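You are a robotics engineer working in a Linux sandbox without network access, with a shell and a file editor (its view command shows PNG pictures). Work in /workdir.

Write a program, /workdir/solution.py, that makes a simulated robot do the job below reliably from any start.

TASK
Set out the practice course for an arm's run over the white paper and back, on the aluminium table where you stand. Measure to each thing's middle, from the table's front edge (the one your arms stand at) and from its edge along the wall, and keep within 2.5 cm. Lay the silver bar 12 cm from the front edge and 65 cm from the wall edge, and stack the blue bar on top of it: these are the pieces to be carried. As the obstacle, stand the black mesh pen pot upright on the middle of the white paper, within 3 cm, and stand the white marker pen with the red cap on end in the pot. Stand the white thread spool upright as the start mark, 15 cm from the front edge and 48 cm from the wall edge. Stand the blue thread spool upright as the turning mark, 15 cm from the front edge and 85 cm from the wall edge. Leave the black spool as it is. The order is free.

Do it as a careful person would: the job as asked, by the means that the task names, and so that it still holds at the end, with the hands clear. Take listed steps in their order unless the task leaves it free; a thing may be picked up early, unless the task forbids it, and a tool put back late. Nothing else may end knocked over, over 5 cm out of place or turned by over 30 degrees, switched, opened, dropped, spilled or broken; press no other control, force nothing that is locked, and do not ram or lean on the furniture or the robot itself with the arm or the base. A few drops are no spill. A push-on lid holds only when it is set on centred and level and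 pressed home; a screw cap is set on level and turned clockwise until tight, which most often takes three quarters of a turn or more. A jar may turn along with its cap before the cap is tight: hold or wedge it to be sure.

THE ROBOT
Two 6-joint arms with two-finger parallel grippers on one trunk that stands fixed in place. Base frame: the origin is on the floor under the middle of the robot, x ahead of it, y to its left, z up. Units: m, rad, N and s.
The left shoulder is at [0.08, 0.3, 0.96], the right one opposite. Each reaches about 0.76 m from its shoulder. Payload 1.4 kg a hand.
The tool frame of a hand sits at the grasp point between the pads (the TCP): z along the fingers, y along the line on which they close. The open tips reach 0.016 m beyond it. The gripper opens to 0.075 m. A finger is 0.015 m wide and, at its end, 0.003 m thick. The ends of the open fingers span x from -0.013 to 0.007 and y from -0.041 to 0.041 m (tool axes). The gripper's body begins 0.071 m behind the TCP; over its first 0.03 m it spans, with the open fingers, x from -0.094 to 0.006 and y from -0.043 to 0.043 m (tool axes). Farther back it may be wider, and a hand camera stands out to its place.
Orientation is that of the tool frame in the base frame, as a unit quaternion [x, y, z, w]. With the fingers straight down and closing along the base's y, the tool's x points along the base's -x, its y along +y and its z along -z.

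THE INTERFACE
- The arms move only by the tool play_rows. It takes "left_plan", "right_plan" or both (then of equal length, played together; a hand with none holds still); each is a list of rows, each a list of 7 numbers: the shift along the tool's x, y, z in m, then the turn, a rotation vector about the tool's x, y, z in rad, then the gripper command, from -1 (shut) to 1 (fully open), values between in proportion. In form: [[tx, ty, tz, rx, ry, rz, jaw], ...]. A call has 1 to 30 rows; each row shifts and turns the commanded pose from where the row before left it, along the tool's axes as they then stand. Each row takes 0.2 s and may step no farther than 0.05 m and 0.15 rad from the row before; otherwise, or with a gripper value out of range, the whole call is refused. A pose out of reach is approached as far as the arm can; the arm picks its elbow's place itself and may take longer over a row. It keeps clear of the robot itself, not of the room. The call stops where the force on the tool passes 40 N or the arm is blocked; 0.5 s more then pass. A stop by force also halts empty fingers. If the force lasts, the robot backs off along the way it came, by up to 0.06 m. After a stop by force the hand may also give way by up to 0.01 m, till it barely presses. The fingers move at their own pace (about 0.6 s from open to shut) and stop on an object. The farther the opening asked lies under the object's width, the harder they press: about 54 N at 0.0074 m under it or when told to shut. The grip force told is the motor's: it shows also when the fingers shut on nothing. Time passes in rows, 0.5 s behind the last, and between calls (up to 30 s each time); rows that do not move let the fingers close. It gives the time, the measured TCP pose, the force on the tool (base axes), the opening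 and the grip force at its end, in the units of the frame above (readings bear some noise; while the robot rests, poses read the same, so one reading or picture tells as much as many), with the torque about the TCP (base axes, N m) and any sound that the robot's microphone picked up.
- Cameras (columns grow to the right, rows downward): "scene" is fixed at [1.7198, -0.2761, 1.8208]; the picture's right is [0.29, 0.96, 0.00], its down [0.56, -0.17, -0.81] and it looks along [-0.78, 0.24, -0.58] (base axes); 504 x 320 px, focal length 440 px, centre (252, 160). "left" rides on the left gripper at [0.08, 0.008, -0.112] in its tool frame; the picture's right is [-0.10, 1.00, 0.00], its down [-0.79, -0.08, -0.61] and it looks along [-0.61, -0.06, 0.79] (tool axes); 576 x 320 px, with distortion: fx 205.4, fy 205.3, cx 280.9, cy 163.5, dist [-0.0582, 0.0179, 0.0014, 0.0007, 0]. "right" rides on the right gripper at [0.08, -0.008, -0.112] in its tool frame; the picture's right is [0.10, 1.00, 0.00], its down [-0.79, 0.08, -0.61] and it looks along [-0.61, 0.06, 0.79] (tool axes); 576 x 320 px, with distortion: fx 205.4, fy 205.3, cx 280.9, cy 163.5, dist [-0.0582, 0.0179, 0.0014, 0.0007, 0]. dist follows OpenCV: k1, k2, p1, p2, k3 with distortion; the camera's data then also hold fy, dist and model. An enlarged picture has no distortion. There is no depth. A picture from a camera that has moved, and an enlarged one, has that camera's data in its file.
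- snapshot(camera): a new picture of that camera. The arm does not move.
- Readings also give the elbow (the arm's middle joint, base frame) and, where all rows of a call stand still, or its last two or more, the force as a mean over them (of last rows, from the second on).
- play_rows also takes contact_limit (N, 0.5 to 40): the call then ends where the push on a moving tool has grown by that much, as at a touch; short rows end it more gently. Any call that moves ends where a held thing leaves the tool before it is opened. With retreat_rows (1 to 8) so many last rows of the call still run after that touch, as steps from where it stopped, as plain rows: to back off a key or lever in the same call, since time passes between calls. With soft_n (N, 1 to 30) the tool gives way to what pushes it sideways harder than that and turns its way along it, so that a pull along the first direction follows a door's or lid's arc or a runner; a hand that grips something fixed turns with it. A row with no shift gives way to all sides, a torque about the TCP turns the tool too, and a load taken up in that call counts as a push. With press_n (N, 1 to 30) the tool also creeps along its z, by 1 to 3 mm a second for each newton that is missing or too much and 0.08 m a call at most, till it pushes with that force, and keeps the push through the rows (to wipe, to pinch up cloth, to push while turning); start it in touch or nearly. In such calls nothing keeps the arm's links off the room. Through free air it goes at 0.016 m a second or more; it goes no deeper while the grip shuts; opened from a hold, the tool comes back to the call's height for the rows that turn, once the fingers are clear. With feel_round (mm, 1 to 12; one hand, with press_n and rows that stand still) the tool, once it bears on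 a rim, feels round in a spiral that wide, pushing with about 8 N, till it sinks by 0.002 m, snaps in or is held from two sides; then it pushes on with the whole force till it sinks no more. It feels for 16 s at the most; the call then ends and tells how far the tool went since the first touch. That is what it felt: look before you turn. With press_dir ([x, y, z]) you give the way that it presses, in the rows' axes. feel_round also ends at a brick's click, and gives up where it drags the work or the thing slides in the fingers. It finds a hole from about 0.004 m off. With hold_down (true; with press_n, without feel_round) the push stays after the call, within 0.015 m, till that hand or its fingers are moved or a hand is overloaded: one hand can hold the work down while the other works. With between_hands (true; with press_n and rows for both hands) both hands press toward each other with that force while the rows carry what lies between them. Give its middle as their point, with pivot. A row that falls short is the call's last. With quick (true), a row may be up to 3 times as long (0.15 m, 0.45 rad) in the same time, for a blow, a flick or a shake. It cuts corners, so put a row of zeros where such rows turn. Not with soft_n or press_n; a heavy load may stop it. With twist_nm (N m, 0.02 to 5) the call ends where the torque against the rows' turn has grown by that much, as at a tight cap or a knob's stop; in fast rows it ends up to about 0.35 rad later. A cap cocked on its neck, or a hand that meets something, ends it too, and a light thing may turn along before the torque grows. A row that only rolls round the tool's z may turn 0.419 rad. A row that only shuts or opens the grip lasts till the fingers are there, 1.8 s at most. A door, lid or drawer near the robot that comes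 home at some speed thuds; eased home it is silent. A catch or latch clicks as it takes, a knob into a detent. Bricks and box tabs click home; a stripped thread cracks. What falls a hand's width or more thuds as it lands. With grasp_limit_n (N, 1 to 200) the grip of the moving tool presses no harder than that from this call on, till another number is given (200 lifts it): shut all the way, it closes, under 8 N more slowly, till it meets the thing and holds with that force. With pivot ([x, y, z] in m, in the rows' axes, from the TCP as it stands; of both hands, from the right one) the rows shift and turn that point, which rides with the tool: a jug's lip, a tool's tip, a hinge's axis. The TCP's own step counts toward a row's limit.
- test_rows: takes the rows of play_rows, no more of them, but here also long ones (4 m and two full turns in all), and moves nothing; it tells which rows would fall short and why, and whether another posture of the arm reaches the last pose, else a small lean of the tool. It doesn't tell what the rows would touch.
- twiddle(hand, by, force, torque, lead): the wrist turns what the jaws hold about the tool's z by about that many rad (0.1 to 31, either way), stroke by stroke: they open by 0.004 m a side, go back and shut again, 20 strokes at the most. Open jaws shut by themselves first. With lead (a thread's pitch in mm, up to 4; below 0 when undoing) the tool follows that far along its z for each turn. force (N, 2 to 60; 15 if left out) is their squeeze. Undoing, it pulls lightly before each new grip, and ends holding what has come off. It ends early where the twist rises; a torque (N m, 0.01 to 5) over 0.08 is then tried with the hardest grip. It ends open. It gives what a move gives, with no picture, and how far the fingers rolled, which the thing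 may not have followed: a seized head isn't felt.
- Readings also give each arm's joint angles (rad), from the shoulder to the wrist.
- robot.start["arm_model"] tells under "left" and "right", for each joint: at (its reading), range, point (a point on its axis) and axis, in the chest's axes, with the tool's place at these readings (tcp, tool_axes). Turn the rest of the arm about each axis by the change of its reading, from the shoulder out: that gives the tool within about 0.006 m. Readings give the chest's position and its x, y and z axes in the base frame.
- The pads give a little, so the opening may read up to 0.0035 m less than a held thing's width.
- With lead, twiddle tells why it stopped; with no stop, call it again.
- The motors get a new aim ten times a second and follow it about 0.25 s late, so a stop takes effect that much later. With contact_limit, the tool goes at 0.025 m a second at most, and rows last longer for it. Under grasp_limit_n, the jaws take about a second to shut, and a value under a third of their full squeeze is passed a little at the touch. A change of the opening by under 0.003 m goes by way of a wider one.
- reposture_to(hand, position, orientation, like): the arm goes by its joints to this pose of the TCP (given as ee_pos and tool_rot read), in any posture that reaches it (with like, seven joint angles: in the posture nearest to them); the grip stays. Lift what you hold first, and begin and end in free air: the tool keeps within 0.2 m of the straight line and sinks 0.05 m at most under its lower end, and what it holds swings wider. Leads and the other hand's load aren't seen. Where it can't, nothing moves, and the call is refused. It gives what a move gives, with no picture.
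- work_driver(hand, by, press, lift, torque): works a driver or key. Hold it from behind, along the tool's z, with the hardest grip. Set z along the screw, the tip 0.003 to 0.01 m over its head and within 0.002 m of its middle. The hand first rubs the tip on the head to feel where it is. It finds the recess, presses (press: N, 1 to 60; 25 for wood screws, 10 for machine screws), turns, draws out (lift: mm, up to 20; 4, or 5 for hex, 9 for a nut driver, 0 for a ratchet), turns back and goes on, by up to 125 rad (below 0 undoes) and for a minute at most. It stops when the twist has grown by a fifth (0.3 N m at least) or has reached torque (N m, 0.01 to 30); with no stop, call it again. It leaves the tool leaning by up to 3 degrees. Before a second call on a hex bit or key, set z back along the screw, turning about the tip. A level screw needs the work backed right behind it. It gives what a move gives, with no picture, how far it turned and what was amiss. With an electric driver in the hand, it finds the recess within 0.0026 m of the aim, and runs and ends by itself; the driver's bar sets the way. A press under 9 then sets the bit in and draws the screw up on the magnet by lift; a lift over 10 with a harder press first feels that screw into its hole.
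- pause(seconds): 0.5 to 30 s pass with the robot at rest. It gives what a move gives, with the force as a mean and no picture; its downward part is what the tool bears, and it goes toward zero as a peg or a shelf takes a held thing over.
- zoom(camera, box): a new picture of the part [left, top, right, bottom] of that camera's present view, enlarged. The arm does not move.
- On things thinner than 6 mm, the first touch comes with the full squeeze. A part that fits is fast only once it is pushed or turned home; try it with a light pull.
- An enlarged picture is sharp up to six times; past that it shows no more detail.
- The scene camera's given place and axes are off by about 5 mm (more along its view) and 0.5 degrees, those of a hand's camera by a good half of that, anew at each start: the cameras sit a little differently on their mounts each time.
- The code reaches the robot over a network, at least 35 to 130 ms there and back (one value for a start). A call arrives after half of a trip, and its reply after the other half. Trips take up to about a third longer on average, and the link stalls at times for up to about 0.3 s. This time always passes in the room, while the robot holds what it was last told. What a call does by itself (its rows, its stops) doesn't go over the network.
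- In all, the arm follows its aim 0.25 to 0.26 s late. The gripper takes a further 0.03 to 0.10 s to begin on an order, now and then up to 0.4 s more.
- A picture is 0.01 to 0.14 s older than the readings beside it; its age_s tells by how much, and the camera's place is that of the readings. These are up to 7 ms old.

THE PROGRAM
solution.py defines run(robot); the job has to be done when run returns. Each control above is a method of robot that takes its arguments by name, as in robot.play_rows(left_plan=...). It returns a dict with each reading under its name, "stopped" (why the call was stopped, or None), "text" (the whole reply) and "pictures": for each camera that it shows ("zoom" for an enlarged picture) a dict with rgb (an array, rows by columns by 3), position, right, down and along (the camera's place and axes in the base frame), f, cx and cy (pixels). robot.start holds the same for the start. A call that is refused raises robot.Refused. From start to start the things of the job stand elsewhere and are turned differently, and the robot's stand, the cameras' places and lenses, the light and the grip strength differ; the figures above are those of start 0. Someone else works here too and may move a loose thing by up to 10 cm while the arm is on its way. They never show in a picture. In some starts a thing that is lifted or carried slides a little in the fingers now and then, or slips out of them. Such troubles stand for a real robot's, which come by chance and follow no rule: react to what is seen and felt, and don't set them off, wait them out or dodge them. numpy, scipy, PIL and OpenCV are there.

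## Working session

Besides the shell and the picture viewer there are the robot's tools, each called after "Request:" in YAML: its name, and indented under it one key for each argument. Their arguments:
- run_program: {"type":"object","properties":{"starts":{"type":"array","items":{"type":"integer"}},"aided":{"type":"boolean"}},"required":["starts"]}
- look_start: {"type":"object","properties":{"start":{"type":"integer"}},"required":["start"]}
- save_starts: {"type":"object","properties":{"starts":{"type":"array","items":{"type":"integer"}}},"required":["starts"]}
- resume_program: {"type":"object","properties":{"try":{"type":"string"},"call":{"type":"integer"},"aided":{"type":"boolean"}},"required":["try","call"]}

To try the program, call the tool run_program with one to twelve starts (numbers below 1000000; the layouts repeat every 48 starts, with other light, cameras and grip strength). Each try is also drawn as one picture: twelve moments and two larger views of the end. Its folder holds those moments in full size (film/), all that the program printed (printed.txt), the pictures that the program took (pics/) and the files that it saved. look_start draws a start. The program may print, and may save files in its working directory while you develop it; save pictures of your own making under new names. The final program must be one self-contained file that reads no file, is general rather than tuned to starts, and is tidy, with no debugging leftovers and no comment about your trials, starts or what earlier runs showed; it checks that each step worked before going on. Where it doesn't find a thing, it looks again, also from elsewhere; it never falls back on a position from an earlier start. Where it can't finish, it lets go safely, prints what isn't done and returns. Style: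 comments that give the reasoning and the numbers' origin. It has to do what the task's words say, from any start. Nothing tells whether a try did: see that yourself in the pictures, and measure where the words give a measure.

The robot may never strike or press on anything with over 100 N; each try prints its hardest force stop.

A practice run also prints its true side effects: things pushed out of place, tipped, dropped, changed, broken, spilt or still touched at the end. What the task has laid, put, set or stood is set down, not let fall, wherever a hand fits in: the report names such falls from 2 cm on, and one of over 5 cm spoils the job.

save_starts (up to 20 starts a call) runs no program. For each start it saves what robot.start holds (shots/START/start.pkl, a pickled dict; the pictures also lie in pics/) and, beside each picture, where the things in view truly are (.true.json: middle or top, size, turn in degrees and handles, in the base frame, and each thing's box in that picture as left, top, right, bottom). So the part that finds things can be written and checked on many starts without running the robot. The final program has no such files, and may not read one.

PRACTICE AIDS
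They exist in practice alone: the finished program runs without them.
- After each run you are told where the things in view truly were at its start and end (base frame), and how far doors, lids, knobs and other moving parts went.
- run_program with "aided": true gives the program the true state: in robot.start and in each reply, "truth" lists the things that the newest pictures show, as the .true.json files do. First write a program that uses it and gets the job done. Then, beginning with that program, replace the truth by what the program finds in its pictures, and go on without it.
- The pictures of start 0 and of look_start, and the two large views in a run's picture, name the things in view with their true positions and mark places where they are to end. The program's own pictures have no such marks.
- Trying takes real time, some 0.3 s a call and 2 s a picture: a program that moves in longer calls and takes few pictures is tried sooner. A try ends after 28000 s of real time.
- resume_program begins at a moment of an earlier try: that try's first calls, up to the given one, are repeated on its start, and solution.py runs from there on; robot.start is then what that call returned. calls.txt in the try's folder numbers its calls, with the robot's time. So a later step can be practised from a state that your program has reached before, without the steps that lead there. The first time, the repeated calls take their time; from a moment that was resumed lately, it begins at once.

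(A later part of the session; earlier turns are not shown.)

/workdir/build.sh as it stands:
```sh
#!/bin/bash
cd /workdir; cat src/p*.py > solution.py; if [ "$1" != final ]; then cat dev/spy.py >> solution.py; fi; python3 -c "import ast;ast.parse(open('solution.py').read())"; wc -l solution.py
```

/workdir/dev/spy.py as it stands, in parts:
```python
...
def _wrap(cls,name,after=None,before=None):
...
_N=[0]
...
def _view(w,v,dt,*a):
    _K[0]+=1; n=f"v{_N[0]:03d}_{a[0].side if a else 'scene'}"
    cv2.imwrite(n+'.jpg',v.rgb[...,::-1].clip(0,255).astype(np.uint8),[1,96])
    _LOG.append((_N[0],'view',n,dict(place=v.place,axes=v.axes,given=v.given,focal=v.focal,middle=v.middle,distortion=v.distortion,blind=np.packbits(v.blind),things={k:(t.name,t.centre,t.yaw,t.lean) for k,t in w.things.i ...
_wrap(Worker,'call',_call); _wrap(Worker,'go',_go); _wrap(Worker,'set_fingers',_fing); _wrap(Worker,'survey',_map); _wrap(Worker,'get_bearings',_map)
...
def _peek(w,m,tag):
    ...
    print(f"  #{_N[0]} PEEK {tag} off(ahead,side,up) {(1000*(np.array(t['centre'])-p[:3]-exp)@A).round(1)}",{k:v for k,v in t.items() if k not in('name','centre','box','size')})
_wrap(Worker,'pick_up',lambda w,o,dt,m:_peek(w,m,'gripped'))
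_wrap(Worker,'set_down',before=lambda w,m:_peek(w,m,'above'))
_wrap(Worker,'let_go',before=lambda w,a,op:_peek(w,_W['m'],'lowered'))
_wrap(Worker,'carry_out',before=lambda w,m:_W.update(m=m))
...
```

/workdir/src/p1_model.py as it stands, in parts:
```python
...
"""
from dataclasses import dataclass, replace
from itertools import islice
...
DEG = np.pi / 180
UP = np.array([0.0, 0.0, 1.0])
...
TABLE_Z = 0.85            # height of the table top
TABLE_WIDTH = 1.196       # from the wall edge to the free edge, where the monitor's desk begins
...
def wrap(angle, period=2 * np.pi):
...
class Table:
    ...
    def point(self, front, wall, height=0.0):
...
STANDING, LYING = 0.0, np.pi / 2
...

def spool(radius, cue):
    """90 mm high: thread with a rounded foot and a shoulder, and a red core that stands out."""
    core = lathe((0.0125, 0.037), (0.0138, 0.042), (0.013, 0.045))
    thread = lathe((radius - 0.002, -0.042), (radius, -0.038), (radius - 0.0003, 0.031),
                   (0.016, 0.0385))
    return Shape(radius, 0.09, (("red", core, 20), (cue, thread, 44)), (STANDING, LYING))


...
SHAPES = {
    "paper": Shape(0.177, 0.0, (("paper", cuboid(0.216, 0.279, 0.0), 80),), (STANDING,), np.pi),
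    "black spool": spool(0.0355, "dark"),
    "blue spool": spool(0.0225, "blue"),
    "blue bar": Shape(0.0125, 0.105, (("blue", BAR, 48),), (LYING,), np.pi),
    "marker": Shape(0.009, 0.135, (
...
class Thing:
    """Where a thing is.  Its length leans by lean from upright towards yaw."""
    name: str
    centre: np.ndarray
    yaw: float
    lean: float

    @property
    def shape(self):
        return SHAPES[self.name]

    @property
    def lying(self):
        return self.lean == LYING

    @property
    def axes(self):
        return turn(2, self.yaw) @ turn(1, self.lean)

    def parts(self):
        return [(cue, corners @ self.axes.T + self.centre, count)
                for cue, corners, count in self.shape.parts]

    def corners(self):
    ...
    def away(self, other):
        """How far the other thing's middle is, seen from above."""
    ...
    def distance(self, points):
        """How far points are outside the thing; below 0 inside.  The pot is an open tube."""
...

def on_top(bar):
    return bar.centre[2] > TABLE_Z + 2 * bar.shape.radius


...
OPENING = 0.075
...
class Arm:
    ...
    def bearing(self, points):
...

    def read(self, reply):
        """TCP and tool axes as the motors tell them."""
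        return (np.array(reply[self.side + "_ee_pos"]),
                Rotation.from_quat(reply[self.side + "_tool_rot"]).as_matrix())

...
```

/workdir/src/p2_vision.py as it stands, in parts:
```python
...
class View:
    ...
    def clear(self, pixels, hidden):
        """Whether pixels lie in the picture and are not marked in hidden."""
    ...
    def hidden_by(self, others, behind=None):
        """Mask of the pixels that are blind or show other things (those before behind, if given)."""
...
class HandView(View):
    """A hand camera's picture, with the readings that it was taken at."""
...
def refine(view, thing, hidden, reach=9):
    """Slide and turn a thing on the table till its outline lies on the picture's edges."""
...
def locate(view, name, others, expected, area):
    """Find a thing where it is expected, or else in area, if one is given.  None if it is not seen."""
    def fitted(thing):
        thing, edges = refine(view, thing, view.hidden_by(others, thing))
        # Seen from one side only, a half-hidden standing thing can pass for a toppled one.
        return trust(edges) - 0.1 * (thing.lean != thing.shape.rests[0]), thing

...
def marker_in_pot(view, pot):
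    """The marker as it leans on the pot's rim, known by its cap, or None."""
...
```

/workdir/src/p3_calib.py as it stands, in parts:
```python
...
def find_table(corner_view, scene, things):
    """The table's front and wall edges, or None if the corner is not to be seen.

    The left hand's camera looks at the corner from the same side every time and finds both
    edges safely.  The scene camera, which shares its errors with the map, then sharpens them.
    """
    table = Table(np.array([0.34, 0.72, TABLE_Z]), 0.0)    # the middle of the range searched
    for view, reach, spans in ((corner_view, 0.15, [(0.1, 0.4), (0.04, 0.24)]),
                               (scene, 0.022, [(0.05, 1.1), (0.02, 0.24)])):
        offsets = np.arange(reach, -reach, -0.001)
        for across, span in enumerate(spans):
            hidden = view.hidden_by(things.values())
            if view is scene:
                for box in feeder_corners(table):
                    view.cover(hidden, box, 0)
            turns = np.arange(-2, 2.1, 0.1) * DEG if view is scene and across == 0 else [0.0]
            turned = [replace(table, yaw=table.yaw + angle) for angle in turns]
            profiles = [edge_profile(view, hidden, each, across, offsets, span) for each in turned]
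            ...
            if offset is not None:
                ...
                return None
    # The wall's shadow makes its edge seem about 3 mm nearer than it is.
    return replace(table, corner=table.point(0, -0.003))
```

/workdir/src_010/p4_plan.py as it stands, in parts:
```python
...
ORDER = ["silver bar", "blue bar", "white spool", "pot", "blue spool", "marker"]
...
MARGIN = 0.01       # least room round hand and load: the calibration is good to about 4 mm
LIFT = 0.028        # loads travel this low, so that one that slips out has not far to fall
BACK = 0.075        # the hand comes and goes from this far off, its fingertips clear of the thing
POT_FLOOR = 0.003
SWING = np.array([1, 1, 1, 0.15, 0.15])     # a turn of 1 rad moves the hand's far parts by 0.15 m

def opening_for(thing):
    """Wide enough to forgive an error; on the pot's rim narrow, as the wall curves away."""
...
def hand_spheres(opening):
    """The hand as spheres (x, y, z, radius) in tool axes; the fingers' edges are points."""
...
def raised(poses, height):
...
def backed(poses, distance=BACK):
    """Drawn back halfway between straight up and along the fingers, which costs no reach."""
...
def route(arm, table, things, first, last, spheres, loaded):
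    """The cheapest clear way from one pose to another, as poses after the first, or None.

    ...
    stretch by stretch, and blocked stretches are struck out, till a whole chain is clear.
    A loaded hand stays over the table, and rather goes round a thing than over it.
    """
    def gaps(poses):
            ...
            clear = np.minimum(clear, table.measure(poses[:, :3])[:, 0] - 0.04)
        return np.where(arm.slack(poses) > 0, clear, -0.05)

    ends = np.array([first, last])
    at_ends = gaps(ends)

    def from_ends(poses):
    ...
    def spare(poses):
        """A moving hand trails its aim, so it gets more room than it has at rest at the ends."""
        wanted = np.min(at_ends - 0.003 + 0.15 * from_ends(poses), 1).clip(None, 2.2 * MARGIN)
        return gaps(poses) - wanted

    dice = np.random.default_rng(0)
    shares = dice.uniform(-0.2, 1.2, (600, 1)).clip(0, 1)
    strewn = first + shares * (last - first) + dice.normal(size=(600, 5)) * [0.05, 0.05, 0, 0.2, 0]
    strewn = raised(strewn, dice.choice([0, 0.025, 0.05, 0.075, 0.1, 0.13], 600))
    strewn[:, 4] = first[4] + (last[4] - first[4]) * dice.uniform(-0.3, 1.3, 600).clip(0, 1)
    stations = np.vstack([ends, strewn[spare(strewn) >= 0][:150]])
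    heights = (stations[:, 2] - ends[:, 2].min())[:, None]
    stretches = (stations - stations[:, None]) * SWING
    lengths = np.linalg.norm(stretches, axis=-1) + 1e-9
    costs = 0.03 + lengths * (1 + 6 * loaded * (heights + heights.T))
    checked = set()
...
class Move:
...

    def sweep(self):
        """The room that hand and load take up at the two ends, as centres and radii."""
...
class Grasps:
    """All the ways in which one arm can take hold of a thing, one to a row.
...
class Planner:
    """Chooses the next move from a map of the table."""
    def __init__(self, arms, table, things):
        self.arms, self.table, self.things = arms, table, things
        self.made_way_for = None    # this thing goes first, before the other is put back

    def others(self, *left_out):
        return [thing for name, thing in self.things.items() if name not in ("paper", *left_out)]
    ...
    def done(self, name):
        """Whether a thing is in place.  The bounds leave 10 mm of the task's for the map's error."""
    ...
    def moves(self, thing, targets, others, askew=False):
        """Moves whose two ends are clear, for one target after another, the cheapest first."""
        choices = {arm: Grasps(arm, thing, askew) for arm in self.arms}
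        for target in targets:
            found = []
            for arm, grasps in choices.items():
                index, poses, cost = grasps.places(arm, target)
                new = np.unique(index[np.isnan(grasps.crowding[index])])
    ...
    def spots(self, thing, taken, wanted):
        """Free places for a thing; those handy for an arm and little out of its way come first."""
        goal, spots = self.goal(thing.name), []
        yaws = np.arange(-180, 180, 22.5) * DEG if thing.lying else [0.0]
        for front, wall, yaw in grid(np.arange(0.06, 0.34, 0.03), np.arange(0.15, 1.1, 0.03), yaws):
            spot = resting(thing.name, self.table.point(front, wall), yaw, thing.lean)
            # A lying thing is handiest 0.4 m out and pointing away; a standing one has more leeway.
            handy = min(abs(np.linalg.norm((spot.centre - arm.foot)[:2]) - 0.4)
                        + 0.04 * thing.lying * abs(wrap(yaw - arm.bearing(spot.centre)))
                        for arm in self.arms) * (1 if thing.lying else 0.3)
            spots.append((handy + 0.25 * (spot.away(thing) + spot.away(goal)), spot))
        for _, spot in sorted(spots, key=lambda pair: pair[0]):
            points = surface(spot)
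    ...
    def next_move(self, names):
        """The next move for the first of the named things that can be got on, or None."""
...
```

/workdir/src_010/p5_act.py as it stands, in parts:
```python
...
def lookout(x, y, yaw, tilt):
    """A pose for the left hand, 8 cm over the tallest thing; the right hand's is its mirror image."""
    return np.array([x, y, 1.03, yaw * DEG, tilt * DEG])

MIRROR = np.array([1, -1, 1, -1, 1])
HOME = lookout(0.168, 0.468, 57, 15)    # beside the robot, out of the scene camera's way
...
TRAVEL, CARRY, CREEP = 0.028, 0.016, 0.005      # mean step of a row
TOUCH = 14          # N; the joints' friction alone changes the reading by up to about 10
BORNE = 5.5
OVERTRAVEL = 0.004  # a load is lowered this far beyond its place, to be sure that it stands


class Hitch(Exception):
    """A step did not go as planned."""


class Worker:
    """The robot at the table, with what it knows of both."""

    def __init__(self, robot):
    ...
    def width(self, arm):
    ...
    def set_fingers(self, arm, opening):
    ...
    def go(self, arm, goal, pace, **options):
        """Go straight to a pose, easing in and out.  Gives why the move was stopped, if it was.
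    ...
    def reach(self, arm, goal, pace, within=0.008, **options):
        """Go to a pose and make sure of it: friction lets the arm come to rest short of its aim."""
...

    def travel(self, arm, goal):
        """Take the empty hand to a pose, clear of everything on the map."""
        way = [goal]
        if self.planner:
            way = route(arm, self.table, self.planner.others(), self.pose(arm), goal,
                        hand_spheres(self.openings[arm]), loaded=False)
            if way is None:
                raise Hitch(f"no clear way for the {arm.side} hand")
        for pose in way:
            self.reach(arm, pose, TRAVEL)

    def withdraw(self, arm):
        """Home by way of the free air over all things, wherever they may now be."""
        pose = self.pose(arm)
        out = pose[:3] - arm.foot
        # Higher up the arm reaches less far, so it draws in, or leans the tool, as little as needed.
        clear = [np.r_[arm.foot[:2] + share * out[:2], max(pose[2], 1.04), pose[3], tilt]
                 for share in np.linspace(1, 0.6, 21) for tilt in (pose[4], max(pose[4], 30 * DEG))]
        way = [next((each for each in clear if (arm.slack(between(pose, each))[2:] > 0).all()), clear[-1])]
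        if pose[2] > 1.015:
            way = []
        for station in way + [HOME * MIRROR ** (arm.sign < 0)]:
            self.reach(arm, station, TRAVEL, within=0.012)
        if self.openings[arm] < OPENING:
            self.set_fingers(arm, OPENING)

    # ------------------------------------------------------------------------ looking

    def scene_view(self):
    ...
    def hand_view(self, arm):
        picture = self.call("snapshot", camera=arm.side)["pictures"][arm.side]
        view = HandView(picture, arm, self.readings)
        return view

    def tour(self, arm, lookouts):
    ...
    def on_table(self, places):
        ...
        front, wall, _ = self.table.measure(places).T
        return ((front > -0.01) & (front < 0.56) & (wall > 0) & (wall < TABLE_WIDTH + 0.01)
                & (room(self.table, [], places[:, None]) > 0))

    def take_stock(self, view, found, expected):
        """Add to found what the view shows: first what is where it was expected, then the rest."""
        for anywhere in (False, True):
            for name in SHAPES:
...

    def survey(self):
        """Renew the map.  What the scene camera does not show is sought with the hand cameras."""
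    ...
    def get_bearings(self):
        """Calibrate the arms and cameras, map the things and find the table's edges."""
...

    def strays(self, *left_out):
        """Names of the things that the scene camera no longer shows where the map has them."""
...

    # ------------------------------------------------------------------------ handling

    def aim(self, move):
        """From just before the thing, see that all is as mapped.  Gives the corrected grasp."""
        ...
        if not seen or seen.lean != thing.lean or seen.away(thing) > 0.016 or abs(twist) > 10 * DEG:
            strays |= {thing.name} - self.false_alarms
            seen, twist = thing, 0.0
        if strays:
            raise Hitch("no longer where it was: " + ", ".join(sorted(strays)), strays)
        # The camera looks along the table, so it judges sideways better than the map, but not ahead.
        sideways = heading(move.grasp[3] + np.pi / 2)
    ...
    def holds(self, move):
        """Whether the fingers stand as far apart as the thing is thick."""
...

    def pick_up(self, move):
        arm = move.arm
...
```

View /tmp/x.png

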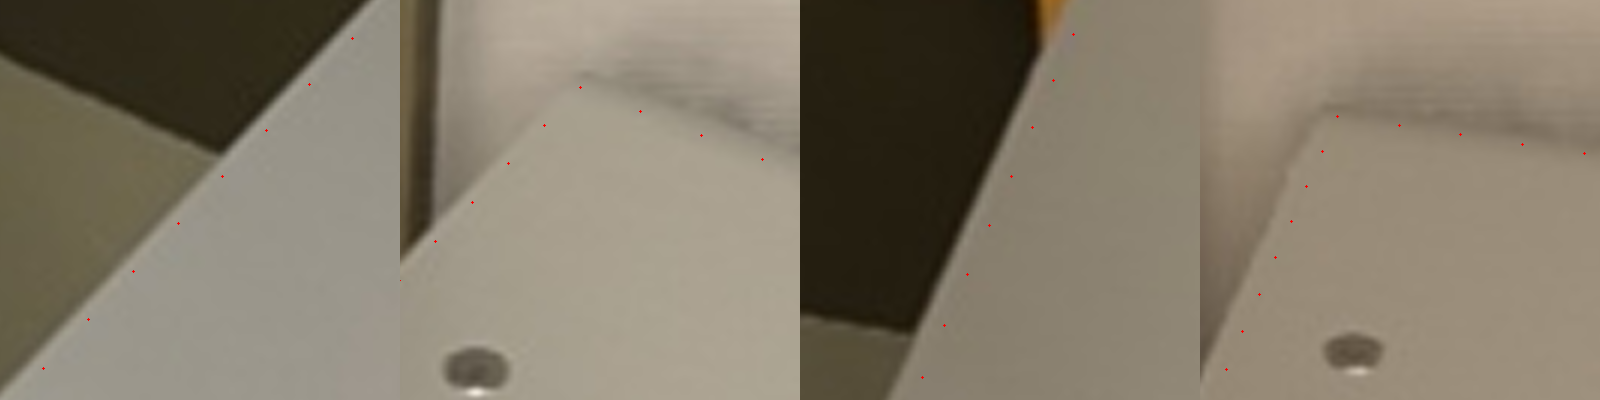

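```bash
cd /workdir && python3 - <<'E'
def sub(p,*pairs):
    s=open(p).read()
    for a,b in pairs:
        assert s.count(a)==1,(p,a)
        s=s.replace(a,b)
    open(p,'w').write(s)
sub('src/p1_model.py',
('''def spool(radius, cue):''','''def spool(radius, cue, rests=(STANDING, LYING)):'''),
('''(cue, thread, 44)), (STANDING, LYING))''','''(cue, thread, 44)), rests)'''),
('''spool(0.0355, "dark")''','''spool(0.0355, "dark", (STANDING,))'''),
('''def on_top(bar):
    return bar.centre[2] > TABLE_Z + 2 * bar.shape.radius
''','''def on_top(thing):
    """Whether the thing is a bar that lies on the other one."""
    return "bar" in thing.name and thing.centre[2] > TABLE_Z + 2 * thing.shape.radius
'''))
sub('src/p2_vision.py',
('''        # Seen from one side only, a half-hidden''','''        beneath = thing.centre - 2 * thing.shape.radius * UP
        if on_top(thing) and not any("bar" in other.name and other.distance(beneath) < 0
                                     for other in others):
            return 0.0, thing
        # Seen from one side only, a half-hidden'''))
sub('src/p3_calib.py',
('''    # The wall's shadow makes its edge seem about 3 mm nearer than it is.
    return replace(table, corner=table.point(0, -0.003))
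''','''    return table
'''))
sub('src/p4_plan.py',
('''    A loaded hand stays over the table, and rather goes round a thing than over it.
''','''    A loaded hand stays over the table, and rather goes round a thing than over it.  An empty
    one keeps high, where it is clear of the things even if they are not where the map has them.
'''),
('''        return np.where(arm.slack(poses) > 0, clear, -0.05)

    ends = np.array([first, last])
    at_ends = gaps(ends)
''','''        return clear

    ends = np.array([first, last])
    gaps_at_ends, slack_at_ends = gaps(ends), arm.slack(ends)
'''),
('''        wanted = np.min(at_ends - 0.003 + 0.15 * from_ends(poses), 1).clip(None, 2.2 * MARGIN)
        return gaps(poses) - wanted
''','''        away = from_ends(poses)
        gap = np.min(gaps_at_ends - 0.003 + 0.15 * away, 1).clip(None, 2.2 * MARGIN)
        slack = np.min(slack_at_ends - 0.02 + away, 1).clip(None, 0.02)
        return np.minimum(gaps(poses) - gap, 0.15 * (arm.slack(poses) - slack))
'''),
('''    strewn = first + shares * (last - first) + dice.normal(size=(600, 5)) * [0.05, 0.05, 0, 0.2, 0]
''','''    aside = dice.normal(size=(600, 5)) * [0.05, 0.05, 0, 0.2, 0] * dice.choice([0.2, 1, 1], (600, 1))
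    strewn = first + shares * (last - first) + aside
'''),
('''    heights = (stations[:, 2] - ends[:, 2].min())[:, None]
''','''    heights = stations[:, 2:3]
    tolls = 6 * (heights - ends[:, 2].min()) if loaded else 25 * (HIGH - heights).clip(0)
'''),
('''(1 + 6 * loaded * (heights + heights.T))''','''(1 + tolls + tolls.T)'''),
('''POT_FLOOR = 0.003
''','''HIGH = 1.03         # here the fingertips are 3 cm above the tallest thing, the marker in the pot
POT_FLOOR = 0.003
'''),
('''    def sweep(self):''','''    @property
    def outcome(self):
        """The target; of a bar's two ends, that one ahead which the move leaves ahead."""
        if not self.target.lying:
            return self.target
        carried = self.thing.yaw + self.place[3] - self.grasp[3]
        return replace(self.target, yaw=carried + wrap(self.target.yaw - carried, np.pi))

    def sweep(self):'''),
('''        self.made_way_for = None    # this thing goes first, before the other is put back
''','''        self.made_way_for = None    # this thing goes first, before the other is put back
        self.failed = []            # moves that went wrong; their grasps are not the first choice again
'''),
('''        choices = {arm: Grasps(arm, thing, askew) for arm in self.arms}
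''','''        choices = {arm: Grasps(arm, thing, askew) for arm in self.arms}
        for move in self.failed:
            grasps = choices[move.arm]
            grasps.cost += np.linalg.norm((grasps.poses - move.grasp) * SWING, axis=1) < 0.012
'''),
('''        yaws = np.arange(-180, 180, 22.5) * DEG if thing.lying else [0.0]
''','''        yaws = np.arange(-180, 180, 22.5) * DEG if thing.lying else [0.0]
        nearest = [min(self.arms, key=lambda arm: arm.out_to(end.centre)) for end in (thing, goal)]
'''),
('''            # A lying thing is handiest 0.4 m out and pointing away; a standing one has more leeway.
            handy = min(abs(np.linalg.norm((spot.centre - arm.foot)[:2]) - 0.4)
                        + 0.04 * thing.lying * abs(wrap(yaw - arm.bearing(spot.centre)))
                        for arm in self.arms) * (1 if thing.lying else 0.3)
            spots.append((handy + 0.25 * (spot.away(thing) + spot.away(goal)), spot))
''','''            # An arm works best 0.4 m out.  A lying thing should point away from it, and a standing
            # one be handy both for the arm that brings it and for the one that takes it on.
            if thing.lying:
                awkward = min(abs(arm.out_to(spot.centre) - 0.4)
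                              + 0.04 * abs(wrap(yaw - arm.bearing(spot.centre))) for arm in self.arms)
            else:
                awkward = max(abs(arm.out_to(spot.centre) - 0.4) for arm in nearest)
            spots.append((awkward + 0.25 * (spot.away(thing) + spot.away(goal)), spot))
'''))
sub('src/p1_model.py',
('''    def read(self, reply):''','''    def out_to(self, point):
        return np.linalg.norm((point - self.foot)[:2])

    def read(self, reply):'''))
s=open('src/p5_act.py').read()
def cut(s,a,b,new): i=s.index(a); j=s.index(b,i) if b else len(s); return s[:i]+new+s[j:]
s=s.replace('''"""A pose for the left hand, 8 cm over the tallest thing; the right hand's is its mirror image."""
    return np.array([x, y, 1.03, yaw * DEG, tilt * DEG])''','''"""A pose for the left hand, high over the table; the right hand's is its mirror image."""
    return np.array([x, y, HIGH, yaw * DEG, tilt * DEG])''')
s=cut(s,'TOUCH = 14 ','class Worker','''TOUCH = 14      # N; the joints' friction alone changes the reading by up to about 10


class Hitch(Exception):
    """A step did not go as planned.  moved names the things whose places are in doubt."""

    def __init__(self, reason, moved=()):
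        super().__init__(reason)
        self.moved = set(moved)


''')
s=cut(s,'    def travel(self','    # ------------------------------------------------------------------------ looking','''    def travel(self, arm, goal):
        """Take the empty hand to a pose, clear of everything on the map."""
        way = [goal]
        if self.planner:
            way = route(arm, self.table, self.planner.others(), self.pose(arm), goal,
                        hand_spheres(self.openings[arm]), loaded=False)
        if way is None:
            raise Hitch(f"no clear way for the {arm.side} hand")
        for pose in way:
            self.reach(arm, pose, TRAVEL)

    def withdraw(self, arm):
        """Take the hand home.  If something bars the way, draw back a little and plan anew."""
        for tries_left in (2, 1, 0):
            try:
                self.travel(arm, HOME * MIRROR ** (arm.sign < 0))
                break
            except Hitch:
                if not tries_left:
                    raise
                self.go(arm, backed(self.pose(arm), BACK / 2), CARRY)
        if self.openings[arm] < OPENING:
            self.set_fingers(arm, OPENING)

''')
s=s.replace('''        view = HandView(picture, arm, self.readings)
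        return view
''','''        return HandView(picture, arm, self.readings)
''')
s=s.replace('''        return ((front > -0.01) & (front < 0.56) & (wall > 0) & (wall < TABLE_WIDTH + 0.01)
''','''        return ((front > 0.005) & (front < 0.56) & (wall > 0.01) & (wall < TABLE_WIDTH - 0.01)
''')
s=cut(s,'        for anywhere in (False, True):','    def survey','''        # A marker in the pot is sought after the pot, lest its cap pass for that of a lying one.
        potted = "marker" in expected and not expected["marker"].lying
        for anywhere in (False, True):
            for name in sorted(SHAPES, key=lambda name: potted and name == "marker"):
                if name in found:
                    continue
                known = found if anywhere else {**expected, **found}
                others = [thing for thing in known.values() if thing.name != name]
                thing = potted and name == "marker" and "pot" in found and marker_in_pot(view, found["pot"])
                thing = thing or locate(view, name, others, expected.get(name), anywhere and self.on_table)
                if thing:
                    found[name] = thing
                # The blue bar all but hides the silver one, but could not lie that high without it.
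                if thing and on_top(thing):
                    found["silver bar"] = known["silver bar"]
        return found

''')
s=cut(s,'    def strays(self','    # ------------------------------------------------------------------------ handling','''    def strays(self, held=None):
        """Names of the things that the scene camera no longer shows where the map has them."""
        view, names = self.scene_view(), set()
        things = {**self.things, held.name: held} if held else self.things
        for name, thing in things.items():
            under = name == "silver bar" and any(map(on_top, self.things.values()))
            if thing is held or under or thing.lean not in thing.shape.rests:
                continue
            others = [other for other in things.values() if other is not thing]
            fitted, edges = refine(view, thing, view.hidden_by(others, thing))
            if edges.visible > 0.6 and (edges.support < 0.5 or fitted.away(thing) > 0.012):
                names.add(name)
        return names

    def expect_none(self, strays):
        if strays - self.false_alarms:
            raise Hitch("no longer where it was: " + ", ".join(sorted(strays)), strays)

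''')
s=s.replace('''            strays |= {thing.name} - self.false_alarms
            seen, twist = thing, 0.0
        if strays:
            raise Hitch("no longer where it was: " + ", ".join(sorted(strays)), strays)
''','''            strays.add(thing.name)
            seen, twist = thing, 0.0
        self.expect_none(strays)
''')
s=cut(s,'    def pick_up(self',None,'''    def take_hold(self, move, grasp):
        arm = move.arm
        self.reach(arm, backed(grasp, 0.4 * BACK), CARRY, within=0.004)
        self.reach(arm, grasp, CREEP, within=0.0025)
        self.set_fingers(arm, 0.0)
        if not self.holds(move):
            raise Hitch(f"the fingers closed to {self.width(arm):.3f} m on the {move.thing.name}")

    def carry(self, move, pose, within):
        self.reach(move.arm, pose, CARRY, within)
        if not self.holds(move):
            raise Hitch(f"the {move.thing.name} slipped out")

    def lower(self, arm, place):
        """Lower the load till it stands.  Gives how far above its place it did so.

        The force reading is too coarse for so light a touch, but the arm is soft: the load stands
        when the arm no longer follows a step down.  At the outset friction holds it back too, by
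        up to 40 mm of steps.  In the end the steps that it has not followed are taken back, or the
        hand would sink by as much when it opens.
        """
        start = height = self.pose(arm)[2]
        owed = 0.0
        for _ in range(24):
            before = height
            stopped = self.go(arm, np.r_[place[:2], before - 0.01, place[3:]], CREEP, contact_limit=TOUCH)
            height = self.pose(arm)[2]
            owed = 0.0 if stopped else owed + 0.01 - (before - height)    # a stop resets the arm's aim
            under_way = start - height > 0.004 or owed > 0.045
            if (under_way and before - height < 0.0015) or height < place[2] - 0.012:
                break
        self.go(arm, raised(self.pose(arm), max(owed - 0.005, 0)), CREEP)
        return height - place[2]

    def deliver(self, move, grasp):
        """Carry the held thing to its place and stand it there, or else back where it was."""
        arm, name, passed = move.arm, move.thing.name, []
        try:
            for pose in [raised(grasp, LIFT), *move.way]:
                self.carry(move, pose, 0.007)
                passed.append(pose)
            self.carry(move, move.above, 0.003)
            over_place = replace(move.target, centre=move.target.centre + (move.above - move.place)[:3])
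            self.expect_none(self.strays(over_place))
            # A thing that has slid in the fingers stands early, but not by as much as 45 mm.
            if not -0.012 < self.lower(arm, move.place) < 0.045:
                raise Hitch(f"the {name} did not come to stand where it should")
            self.things[name] = move.outcome
        except Hitch:
            if self.holds(move):
                self.put_back(move, passed[::-1], grasp)
            raise

    def put_back(self, move, way, grasp):
        with suppress(Hitch):
            for pose in way:
                self.carry(move, pose, 0.007)
        if self.holds(move):
            self.lower(move.arm, np.r_[self.pose(move.arm)[:2], grasp[2], self.pose(move.arm)[3:]])

    def let_go(self, arm, opening):
        """Open, rise and only then draw back: friction delays the rising, and a finger might hook."""
        self.set_fingers(arm, opening)
        pose = self.pose(arm)
        with suppress(Hitch):
            self.reach(arm, raised(pose, LIFT), 2 * CREEP, within=0.005)
            self.reach(arm, backed(pose), CARRY)

    def carry_out(self, move):
        arm, opening = move.arm, opening_for(move.thing)
        self.openings[arm] = opening
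        self.travel(arm, backed(move.grasp))
        grasp = self.aim(move)
        try:
            self.take_hold(move, grasp)
            self.deliver(move, grasp)
        finally:
            self.let_go(arm, opening)

    def work(self):
        self.get_bearings()
        self.planner = Planner(self.arms, self.table, self.things)
        tries = Counter()
        while move := self.planner.next_move([name for name in ORDER if tries[name] < TRIES]):
            tries[self.planner.made_way_for or move.thing.name] += 1
            before, doubted = dict(self.things), set()
            try:
                self.carry_out(move)
                self.false_alarms.clear()
            except Hitch as hitch:
                print("Looking again:", hitch)
                doubted = hitch.moved
                self.planner.failed.append(move)
            self.withdraw(move.arm)
            self.survey()
            self.false_alarms |= {name for name in doubted & set(self.things)
                                  if self.things[name].away(before[name]) < 0.008}


def run(robot):
    worker = Worker(robot)
    try:
        worker.work()
    except (Hitch, robot.Refused) as error:
        print("Stopped:", error)
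    undone = [name for name in ORDER if not (worker.planner and worker.planner.done(name))]
    print("Not in place: " + ", ".join(undone) if undone else "The course is set out.")
''')
s=s.replace('''TOUCH = 14 ''','''TRIES = 8       # moves for one thing's sake; with things in its way it needs up to four
TOUCH = 14 ''')
open('src/p5_act.py','w').write(s)
sub('src/p1_model.py',('from dataclasses','from collections import Counter\nfrom contextlib import suppress\nfrom dataclasses'))
sub('dev/spy.py',
("""_wrap(Worker,'pick_up',lambda w,o,dt,m:_peek(w,m,'gripped'))
_wrap(Worker,'set_down',before=lambda w,m:_peek(w,m,'above'))
""","""_wrap(Worker,'take_hold',lambda w,o,dt,m,g:_peek(w,m,'gripped'))
_wrap(Worker,'lower',lambda w,o,dt,a,p:print(f"  #{_N[0]} LOWERED {1000*o:.1f}"),before=lambda w,a,p:_peek(w,_W['m'],'above'))
"""),
("arms={r.side:(r.offsets,r.mount) for r in w.arms}","arms={r.side:(r.offsets,r.shift,r.mount) for r in w.arms}"))
E
./build.sh; cd dev; export OMP_NUM_THREADS=1; (python3 t8.py 0 1 2 3 4 5 6 7 8 9 10 11 12 13 15 > /tmp/a & python3 t8.py $(seq 16 31) > /tmp/b; wait); cat /tmp/a /tmp/b | cut -c1-260
```

```text
1688 solution.py
0 [0.362 0.744] LEFT [] L:sib t55 w1 | L:blb*(0.09,0.57) t50 sk30 w2 | L:blb t20 w2 h6 | L:mam*(0.09,0.42) t10 w1 | L:whs t25 w3 h8 | R:pop*(0.09,0.75) t65 w1 | L:pop t65 w2 | R:bls t20 w1 | L:mam t5/95 w3 h23
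1 [0.312 0.694] LEFT [] L:sib t55 w1 | L:blb t30 w2 h7 | L:mam*(0.15,0.36) t-5 w1 | L:whs t30 w2 h10 | R:pop t65 w1 | R:bls t15 w1 | L:mam t15/95 w3 h23
2 [0.362 0.744] LEFT [] L:mam*(0.09,0.42) t5 w1 | L:sib t55 w1 | L:blb t40 w2 h7 | L:whs t30 w3 h10 | L:pop t65 w1 | R:bls t25 w1 | L:mam t5/95 w3 h23
3 [0.312 0.744] LEFT [] L:sib t50 w1 | L:blb t50 w2 h7 | L:mam*(0.15,0.57) t20 w1 | L:whs t25 w2 h10 | L:pop t65 w1 | R:bls t20 w1 | L:mam t15/95 w2 h23
4 [0.312 0.644] LEFT [] R:sib t55 w1 | L:blb t40 w2 h5 | R:whs t45 w3 | R:pop t60 w1 | R:bls t15 w1 | L:mam*(0.15,0.39) t45 w2 | L:mam t10/90 w3 h23
5 [0.312 0.644] LEFT [] L:sib t55 w1 | L:blb t50 w2 h7 | L:mam*(0.09,0.54) t20 w1 | L:whs t35 w3 h8 | R:pop t60 w1 | R:bls t15 w1 | L:mam t15/95 w2 h23
6 [0.312 0.744] LEFT [] L:sib t45 w1 | L:blb t40 w2 h7 | L:mam*(0.15,0.57) t40 w1 | L:whs t30 w2 h10 | R:pop*(0.09,0.75) t55 w1 | L:pop t50 w2 | R:bls t20 w1 | L:mam t15/95 w2 h23
7 [0.312 0.744] LEFT [] L:sib t50 w1 | L:blb t35 w2 h6 | L:whs t30 w3 | L:pop t55 w1 | R:bls t20 w1 | L:mam*(0.15,0.36) t50 w1 | L:mam t-25/65 w3 h23
8 [0.312 0.744] LEFT [] L:sib t50 w1 | L:blb t50 w2 h7 | L:whs t20 w3 h8 | R:pop*(0.09,0.75) t35 w1 | L:pop t50 w2 | R:bls t20 w1 | L:mam*(0.06,0.78) t25 w3 h8 | R:mam t15/95 w2 h24
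9 [0.312 0.744] LEFT [] L:sib t40 w1 | L:blb t50 w2 h7 | L:whs t25 w3 h8 | R:pop*(0.09,0.75) t55 w2 | L:pop t50 w2 | R:bls t20 w1 | L:mam t15/95 w2 h23
10 [0.312 0.744] LEFT [] L:sib t50 w1 | L:blb t40 w2 h7 | L:mam*(0.15,0.39) t15 w1 | L:whs t25 w3 h8 | R:pop*(0.09,0.75) t60 w1 | L:pop t50 w2 | R:bls t20 w1 | L:mam t10/90 w3 h23
11 [0.312 0.744] LEFT [] L:sib t50 w1 | L:blb t50 w2 h7 | L:whs t20 w3 h8 | R:pop*(0.09,0.75) t30 w1 | L:pop t50 w2 | R:bls t20 w1 | L:mam*(0.06,0.78) t20 w3 h8 | R:mam t15/95 w2 h24
12 [0.312 0.794] LEFT [] L:sib t50 w3 | L:blb*(0.15,0.51) t40 sk15 w1 | L:blb t45 w2 h7 | L:whs t20 w3 | L:pop t55 w1 | R:bls t20 w1 | L:mam t-10/80 w3 h23
13 [0.312 0.744] LEFT [] L:sib t50 w1 | L:blb t20 w2 h5 | L:whs t30 w2 | R:pop*(0.09,0.75) t40 w1 | L:pop t50 w2 | R:bls t20 w1 | L:mam*(0.15,0.57) t30 w1 | L:mam t15/95 w2 h23
15 [0.362 0.794] LEFT [] L:sib t55 w1 | L:blb t25 w2 h5 | L:whs t30 w2 h10 | R:pop*(0.09,0.78) t55 w1 | L:pop t60 w1 | R:bls t25 w1 | L:mam*(0.09,0.54) t50 w4 h13 | L:mam t15/95 w2 h23
16 [0.312 0.744] LEFT [] L:mam*(0.12,0.30) t15 w2 | L:sib t50 w1 | L:blb t20 w2 h5 | L:whs t30 w2 h10 | R:pop*(0.09,0.75) t65 w1 | L:pop t50 w2 | R:bls t20 w1 | L:mam t15/95 w2 h23
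17 [0.362 0.744] LEFT [] L:mam*(0.09,0.42) t35 w1 | L:sib t55 w1 | L:blb*(0.09,0.54) t50 sk-15 w1 | L:blb t20 w2 h6 | L:whs t35 w2 h10 | R:pop*(0.09,0.75) t40 w1 | L:pop t65 w2 | R:bls t20 w1 | L:mam t5/95 w3 h23
18 [0.312 0.744] LEFT [] L:mam*(0.15,0.57) t10 w1 | L:sib t50 w1 | L:blb t45 w2 h7 | L:whs t30 w2 h10 | R:pop*(0.09,0.75) t50 w1 | L:pop t50 w2 | R:bls t20 w1 | L:mam t15/95 w2 h23
19 [0.312 0.794] LEFT [] L:sib t45 w1 | L:blb t30 w2 h6 | L:whs t25 w3 h5 | L:pop t65 w1 | R:bls t20 w1 | R:mam*(0.06,0.78) t50 w4 h8 | L:mam t15/95 w3 h23
20 [0.362 0.694] LEFT [] L:sib t55 w1 | L:blb*(0.09,0.48) t50 sk30 w2 h5 | L:blb t25 w2 h7 | L:whs t30 w3 h8 | R:pop*(0.09,0.75) t35 w2 | L:pop t65 w2 | R:bls t20 w1 | L:mam*(0.09,0.36) t25 w2 | L:mam t0/90 w3 h23
21 [0.312 0.694] LEFT [] L:sib t50 w1 | L:blb*(0.12,0.54) t35 sk30 w2 h5 | L:blb t25 w2 h6 | L:mam*(0.15,0.33) t5 w1 | L:whs t25 w3 h8 | R:pop t65 w1 | R:bls t15 w1 | L:mam t15/95 w3 h23
22 [0.312 0.744] LEFT [] L:sib t50 w1 | L:blb*(0.15,0.45) t40 sk-15 w1 | L:blb t20 w2 h7 | L:whs t30 w2 h10 | R:pop*(0.09,0.75) t35 w1 | L:pop t50 w2 | R:bls t20 w1 | L:mam*(0.06,0.78) t25 w3 h8 | R:mam t15/95 w2 h24
23 [0.312 0.644] LEFT [] L:sib t55 w1 | L:blb t50 w2 h7 | L:whs t35 w3 h8 | R:pop t60 w2 h5 | R:bls t20 w1 | L:mam*(0.09,0.54) t35 w2 | L:mam t15/95 w2 h23
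24 [0.362 0.744] LEFT [] L:mam*(0.09,0.42) t50 w1 | L:sib t55 w1 | L:blb t40 w3 h5 | L:whs t30 w2 h10 | R:pop*(0.09,0.75) t35 w1 | L:pop t65 w2 | R:bls t20 w1 | L:mam t5/95 w3 h23
25 [0.312 0.644] LEFT [] R:mam*(0.12,0.75) t30 w1 | R:sib t55 w1 | L:blb t45 w2 h7 | R:whs t45 w3 | R:pop t60 w1 | R:bls t15 w1 | R:mam t15/95 w2 h23
26 [0.362 0.794] LEFT [] L:mam*(0.09,0.42) t45 w1 | L:sib t55 w1 | L:blb t45 w2 h7 | L:whs t35 w2 | R:pop*(0.09,0.78) t65 w1 | L:pop t60 w1 | R:bls t25 w1 | L:mam*(0.09,0.39) t0 w3 h5 | L:mam t15/95 w5 h23
27 [0.312 0.744] LEFT [] L:sib t50 w1 | L:blb t40 w2 h7 | L:whs t25 w3 h8 | L:pop t65 w1 | R:bls t20 w1 | L:mam t15/95 w3 h23
28 [0.312 0.794] LEFT [] L:sib t50 w1 | L:blb t30 w2 h6 | L:mam*(0.15,0.57) t10 w1 | L:whs t25 w2 h10 | R:pop*(0.09,0.78) t50 w1 | L:pop t50 w1 | R:bls t20 w1 | L:mam t10/90 w2 h23
29 [0.312 0.694] LEFT [] L:sib t55 w1 | L:blb t30 w2 h7 | L:mam*(0.15,0.57) t15 w1 | L:whs t25 w3 h10 | R:pop t65 w1 | R:bls t15 w1 | L:mam t15/95 w2 h23
30 [0.312 0.694] LEFT [] L:mam*(0.15,0.39) t10 w1 | L:sib t55 w1 | L:blb*(0.12,0.54) t50 sk-30 w1 | L:blb t50 w2 h6 | L:whs t25 w3 h10 | R:pop t65 w1 | R:bls t15 w1 | L:mam t10/90 w3 h23
31 [0.312 0.744] LEFT [] L:sib t50 w1 | L:blb t50 w2 h7 | L:whs t25 w2 h10 | R:pop*(0.09,0.75) t55 w1 | L:pop t50 w2 | R:bls t20 w1 | L:mam*(0.09,0.78) t30 w3 h8 | R:mam t15/95 w2 h23
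```

```bash
cd /workdir && cat > dev/sub.py <<'E'
def sub(p,*pairs):
    p='/workdir/'+p; s=open(p).read()
    for a,b in pairs:
        assert s.count(a)==1,(p,s.count(a),a)
        s=s.replace(a,b)
    open(p,'w').write(s)
def cut(p,a,b,new):
    p='/workdir/'+p; s=open(p).read(); i=s.index(a); j=s.index(b,i) if b else len(s); open(p,'w').write(s[:i]+new+s[j:])
E
cd dev; python3 - <<'E'
from sub import *
sub('src/p4_plan.py',
("* dice.choice([0.2, 1, 1], (600, 1))","* dice.choice([0.2, 1, 2], (600, 1))"),
("tolls = 6 * (heights","tolls = 15 * (heights"),
("[:150]])","[:200]])"),
("awkward = max(abs(arm.out_to(spot.centre) - 0.4) for arm in nearest)","awkward = max(0.0, *(arm.out_to(spot.centre) - 0.52 for arm in nearest))"),
("""            # An arm works best 0.4 m out.  A lying thing should point away from it, and a standing
            # one be handy both for the arm that brings it and for the one that takes it on.
""","""            # A lying thing is handiest 0.4 m out and pointing away.  A standing one should be in
            # easy reach both of the arm that brings it and of the one that takes it on.
"""))
E
export OMP_NUM_THREADS=1; (python3 t8.py 0 1 2 3 6 8 15 > /tmp/a & python3 t8.py 16 17 19 20 26 31 > /tmp/b; wait); cat /tmp/a /tmp/b | cut -c1-260; cd ..; ./build.sh
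```

```text
0 [0.362 0.744] LEFT [] L:sib t55 w1 | L:blb*(0.09,0.57) t50 sk30 w2 | L:blb t20 w2 h6 | L:mam*(0.09,0.42) t10 w1 | L:whs t25 w3 h8 | R:pop*(0.12,0.75) t65 w1 | L:pop t65 w2 | R:bls t20 w1 | L:mam t5/95 w3 h23
1 [0.312 0.694] LEFT [] L:sib t55 w1 | L:blb t30 w2 h5 | L:mam*(0.15,0.36) t-5 w1 | L:whs t30 w3 h8 | R:pop t65 w1 | R:bls t15 w1 | L:mam t15/95 w3 h23
2 [0.362 0.744] LEFT [] L:mam*(0.09,0.42) t5 w1 | L:sib t55 w1 | L:blb t40 w2 h5 | L:whs t30 w3 h8 | L:pop t65 w1 | R:bls t25 w1 | L:mam t5/95 w3 h23
3 [0.312 0.744] LEFT [] L:sib t50 w1 | L:blb t50 w4 h5 | L:mam*(0.15,0.57) t20 w1 | L:whs t25 w3 h8 | L:pop t65 w1 | R:bls t20 w1 | L:mam t15/95 w3 h23
6 [0.312 0.744] LEFT [] L:sib t45 w1 | L:blb t40 w2 h5 | L:mam*(0.15,0.57) t40 w1 | L:whs t30 w3 h5 | R:pop*(0.18,0.75) t55 w1 | L:pop t50 w1 | R:bls t20 w1 | L:mam t15/95 w3 h23
8 [0.312 0.744] LEFT [] L:sib t50 w1 | L:blb t50 w2 h5 | L:whs t20 w3 h8 | R:pop*(0.18,0.75) t35 w1 | L:pop t50 w1 | R:bls t20 w1 | L:mam*(0.06,0.78) t25 w4 h8 | R:mam t15/95 w3 h24
15 [0.362 0.794] LEFT [] L:sib t55 w1 | L:blb t25 w2 h5 | L:whs t30 w3 h8 | R:pop*(0.12,0.78) t55 w1 | L:pop t60 w1 | R:bls t25 w1 | L:mam*(0.09,0.54) t50 w4 h13 | L:mam t15/95 w3 h23
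16 [0.312 0.744] LEFT [] L:mam*(0.12,0.30) t15 w2 | L:sib t50 w1 | L:blb t20 w2 h5 | L:whs t30 w2 | R:pop*(0.18,0.75) t65 w1 | L:pop t50 w1 | R:bls t20 w1 | L:mam t15/95 w3 h23
17 [0.362 0.744] LEFT [] L:mam*(0.09,0.42) t35 w1 | L:sib t55 w1 | L:blb*(0.09,0.54) t50 sk-15 w1 | L:blb t20 w2 h6 | L:whs t35 w4 h8 | R:pop*(0.12,0.75) t40 w1 | L:pop t65 w2 | R:bls t20 w1 | L:mam t5/95 w3 h23
19 [0.312 0.794] LEFT [] L:sib t45 w1 | L:blb t30 w2 h5 | L:whs t25 w3 h5 | L:pop t65 w1 | R:bls t20 w1 | R:mam*(0.06,0.78) t50 w4 h8 | L:mam t15/95 w3 h23
20 [0.362 0.694] LEFT [] L:sib t55 w1 | L:blb*(0.09,0.48) t50 sk30 w2 | L:blb t25 w2 h6 | L:whs t30 w3 h8 | R:pop*(0.09,0.75) t35 w2 | L:pop t65 w2 | R:bls t20 w1 | L:mam*(0.09,0.36) t25 w2 | L:mam t0/90 w3 h23
26 [0.362 0.794] LEFT [] L:mam*(0.09,0.42) t45 w1 | L:sib t55 w1 | L:blb t45 w2 h5 | L:whs t35 w2 | R:pop*(0.12,0.78) t65 w1 | L:pop t60 w1 | R:bls t25 w1 | L:mam t-15/75 w4 h23
31 [0.312 0.744] LEFT [] L:sib t50 w1 | L:blb t50 w2 h5 | L:whs t25 w3 h8 | R:pop*(0.18,0.75) t55 w1 | L:pop t50 w1 | R:bls t20 w1 | L:mam*(0.09,0.78) t30 w3 h8 | R:mam t15/95 w3 h23
1688 solution.py
```

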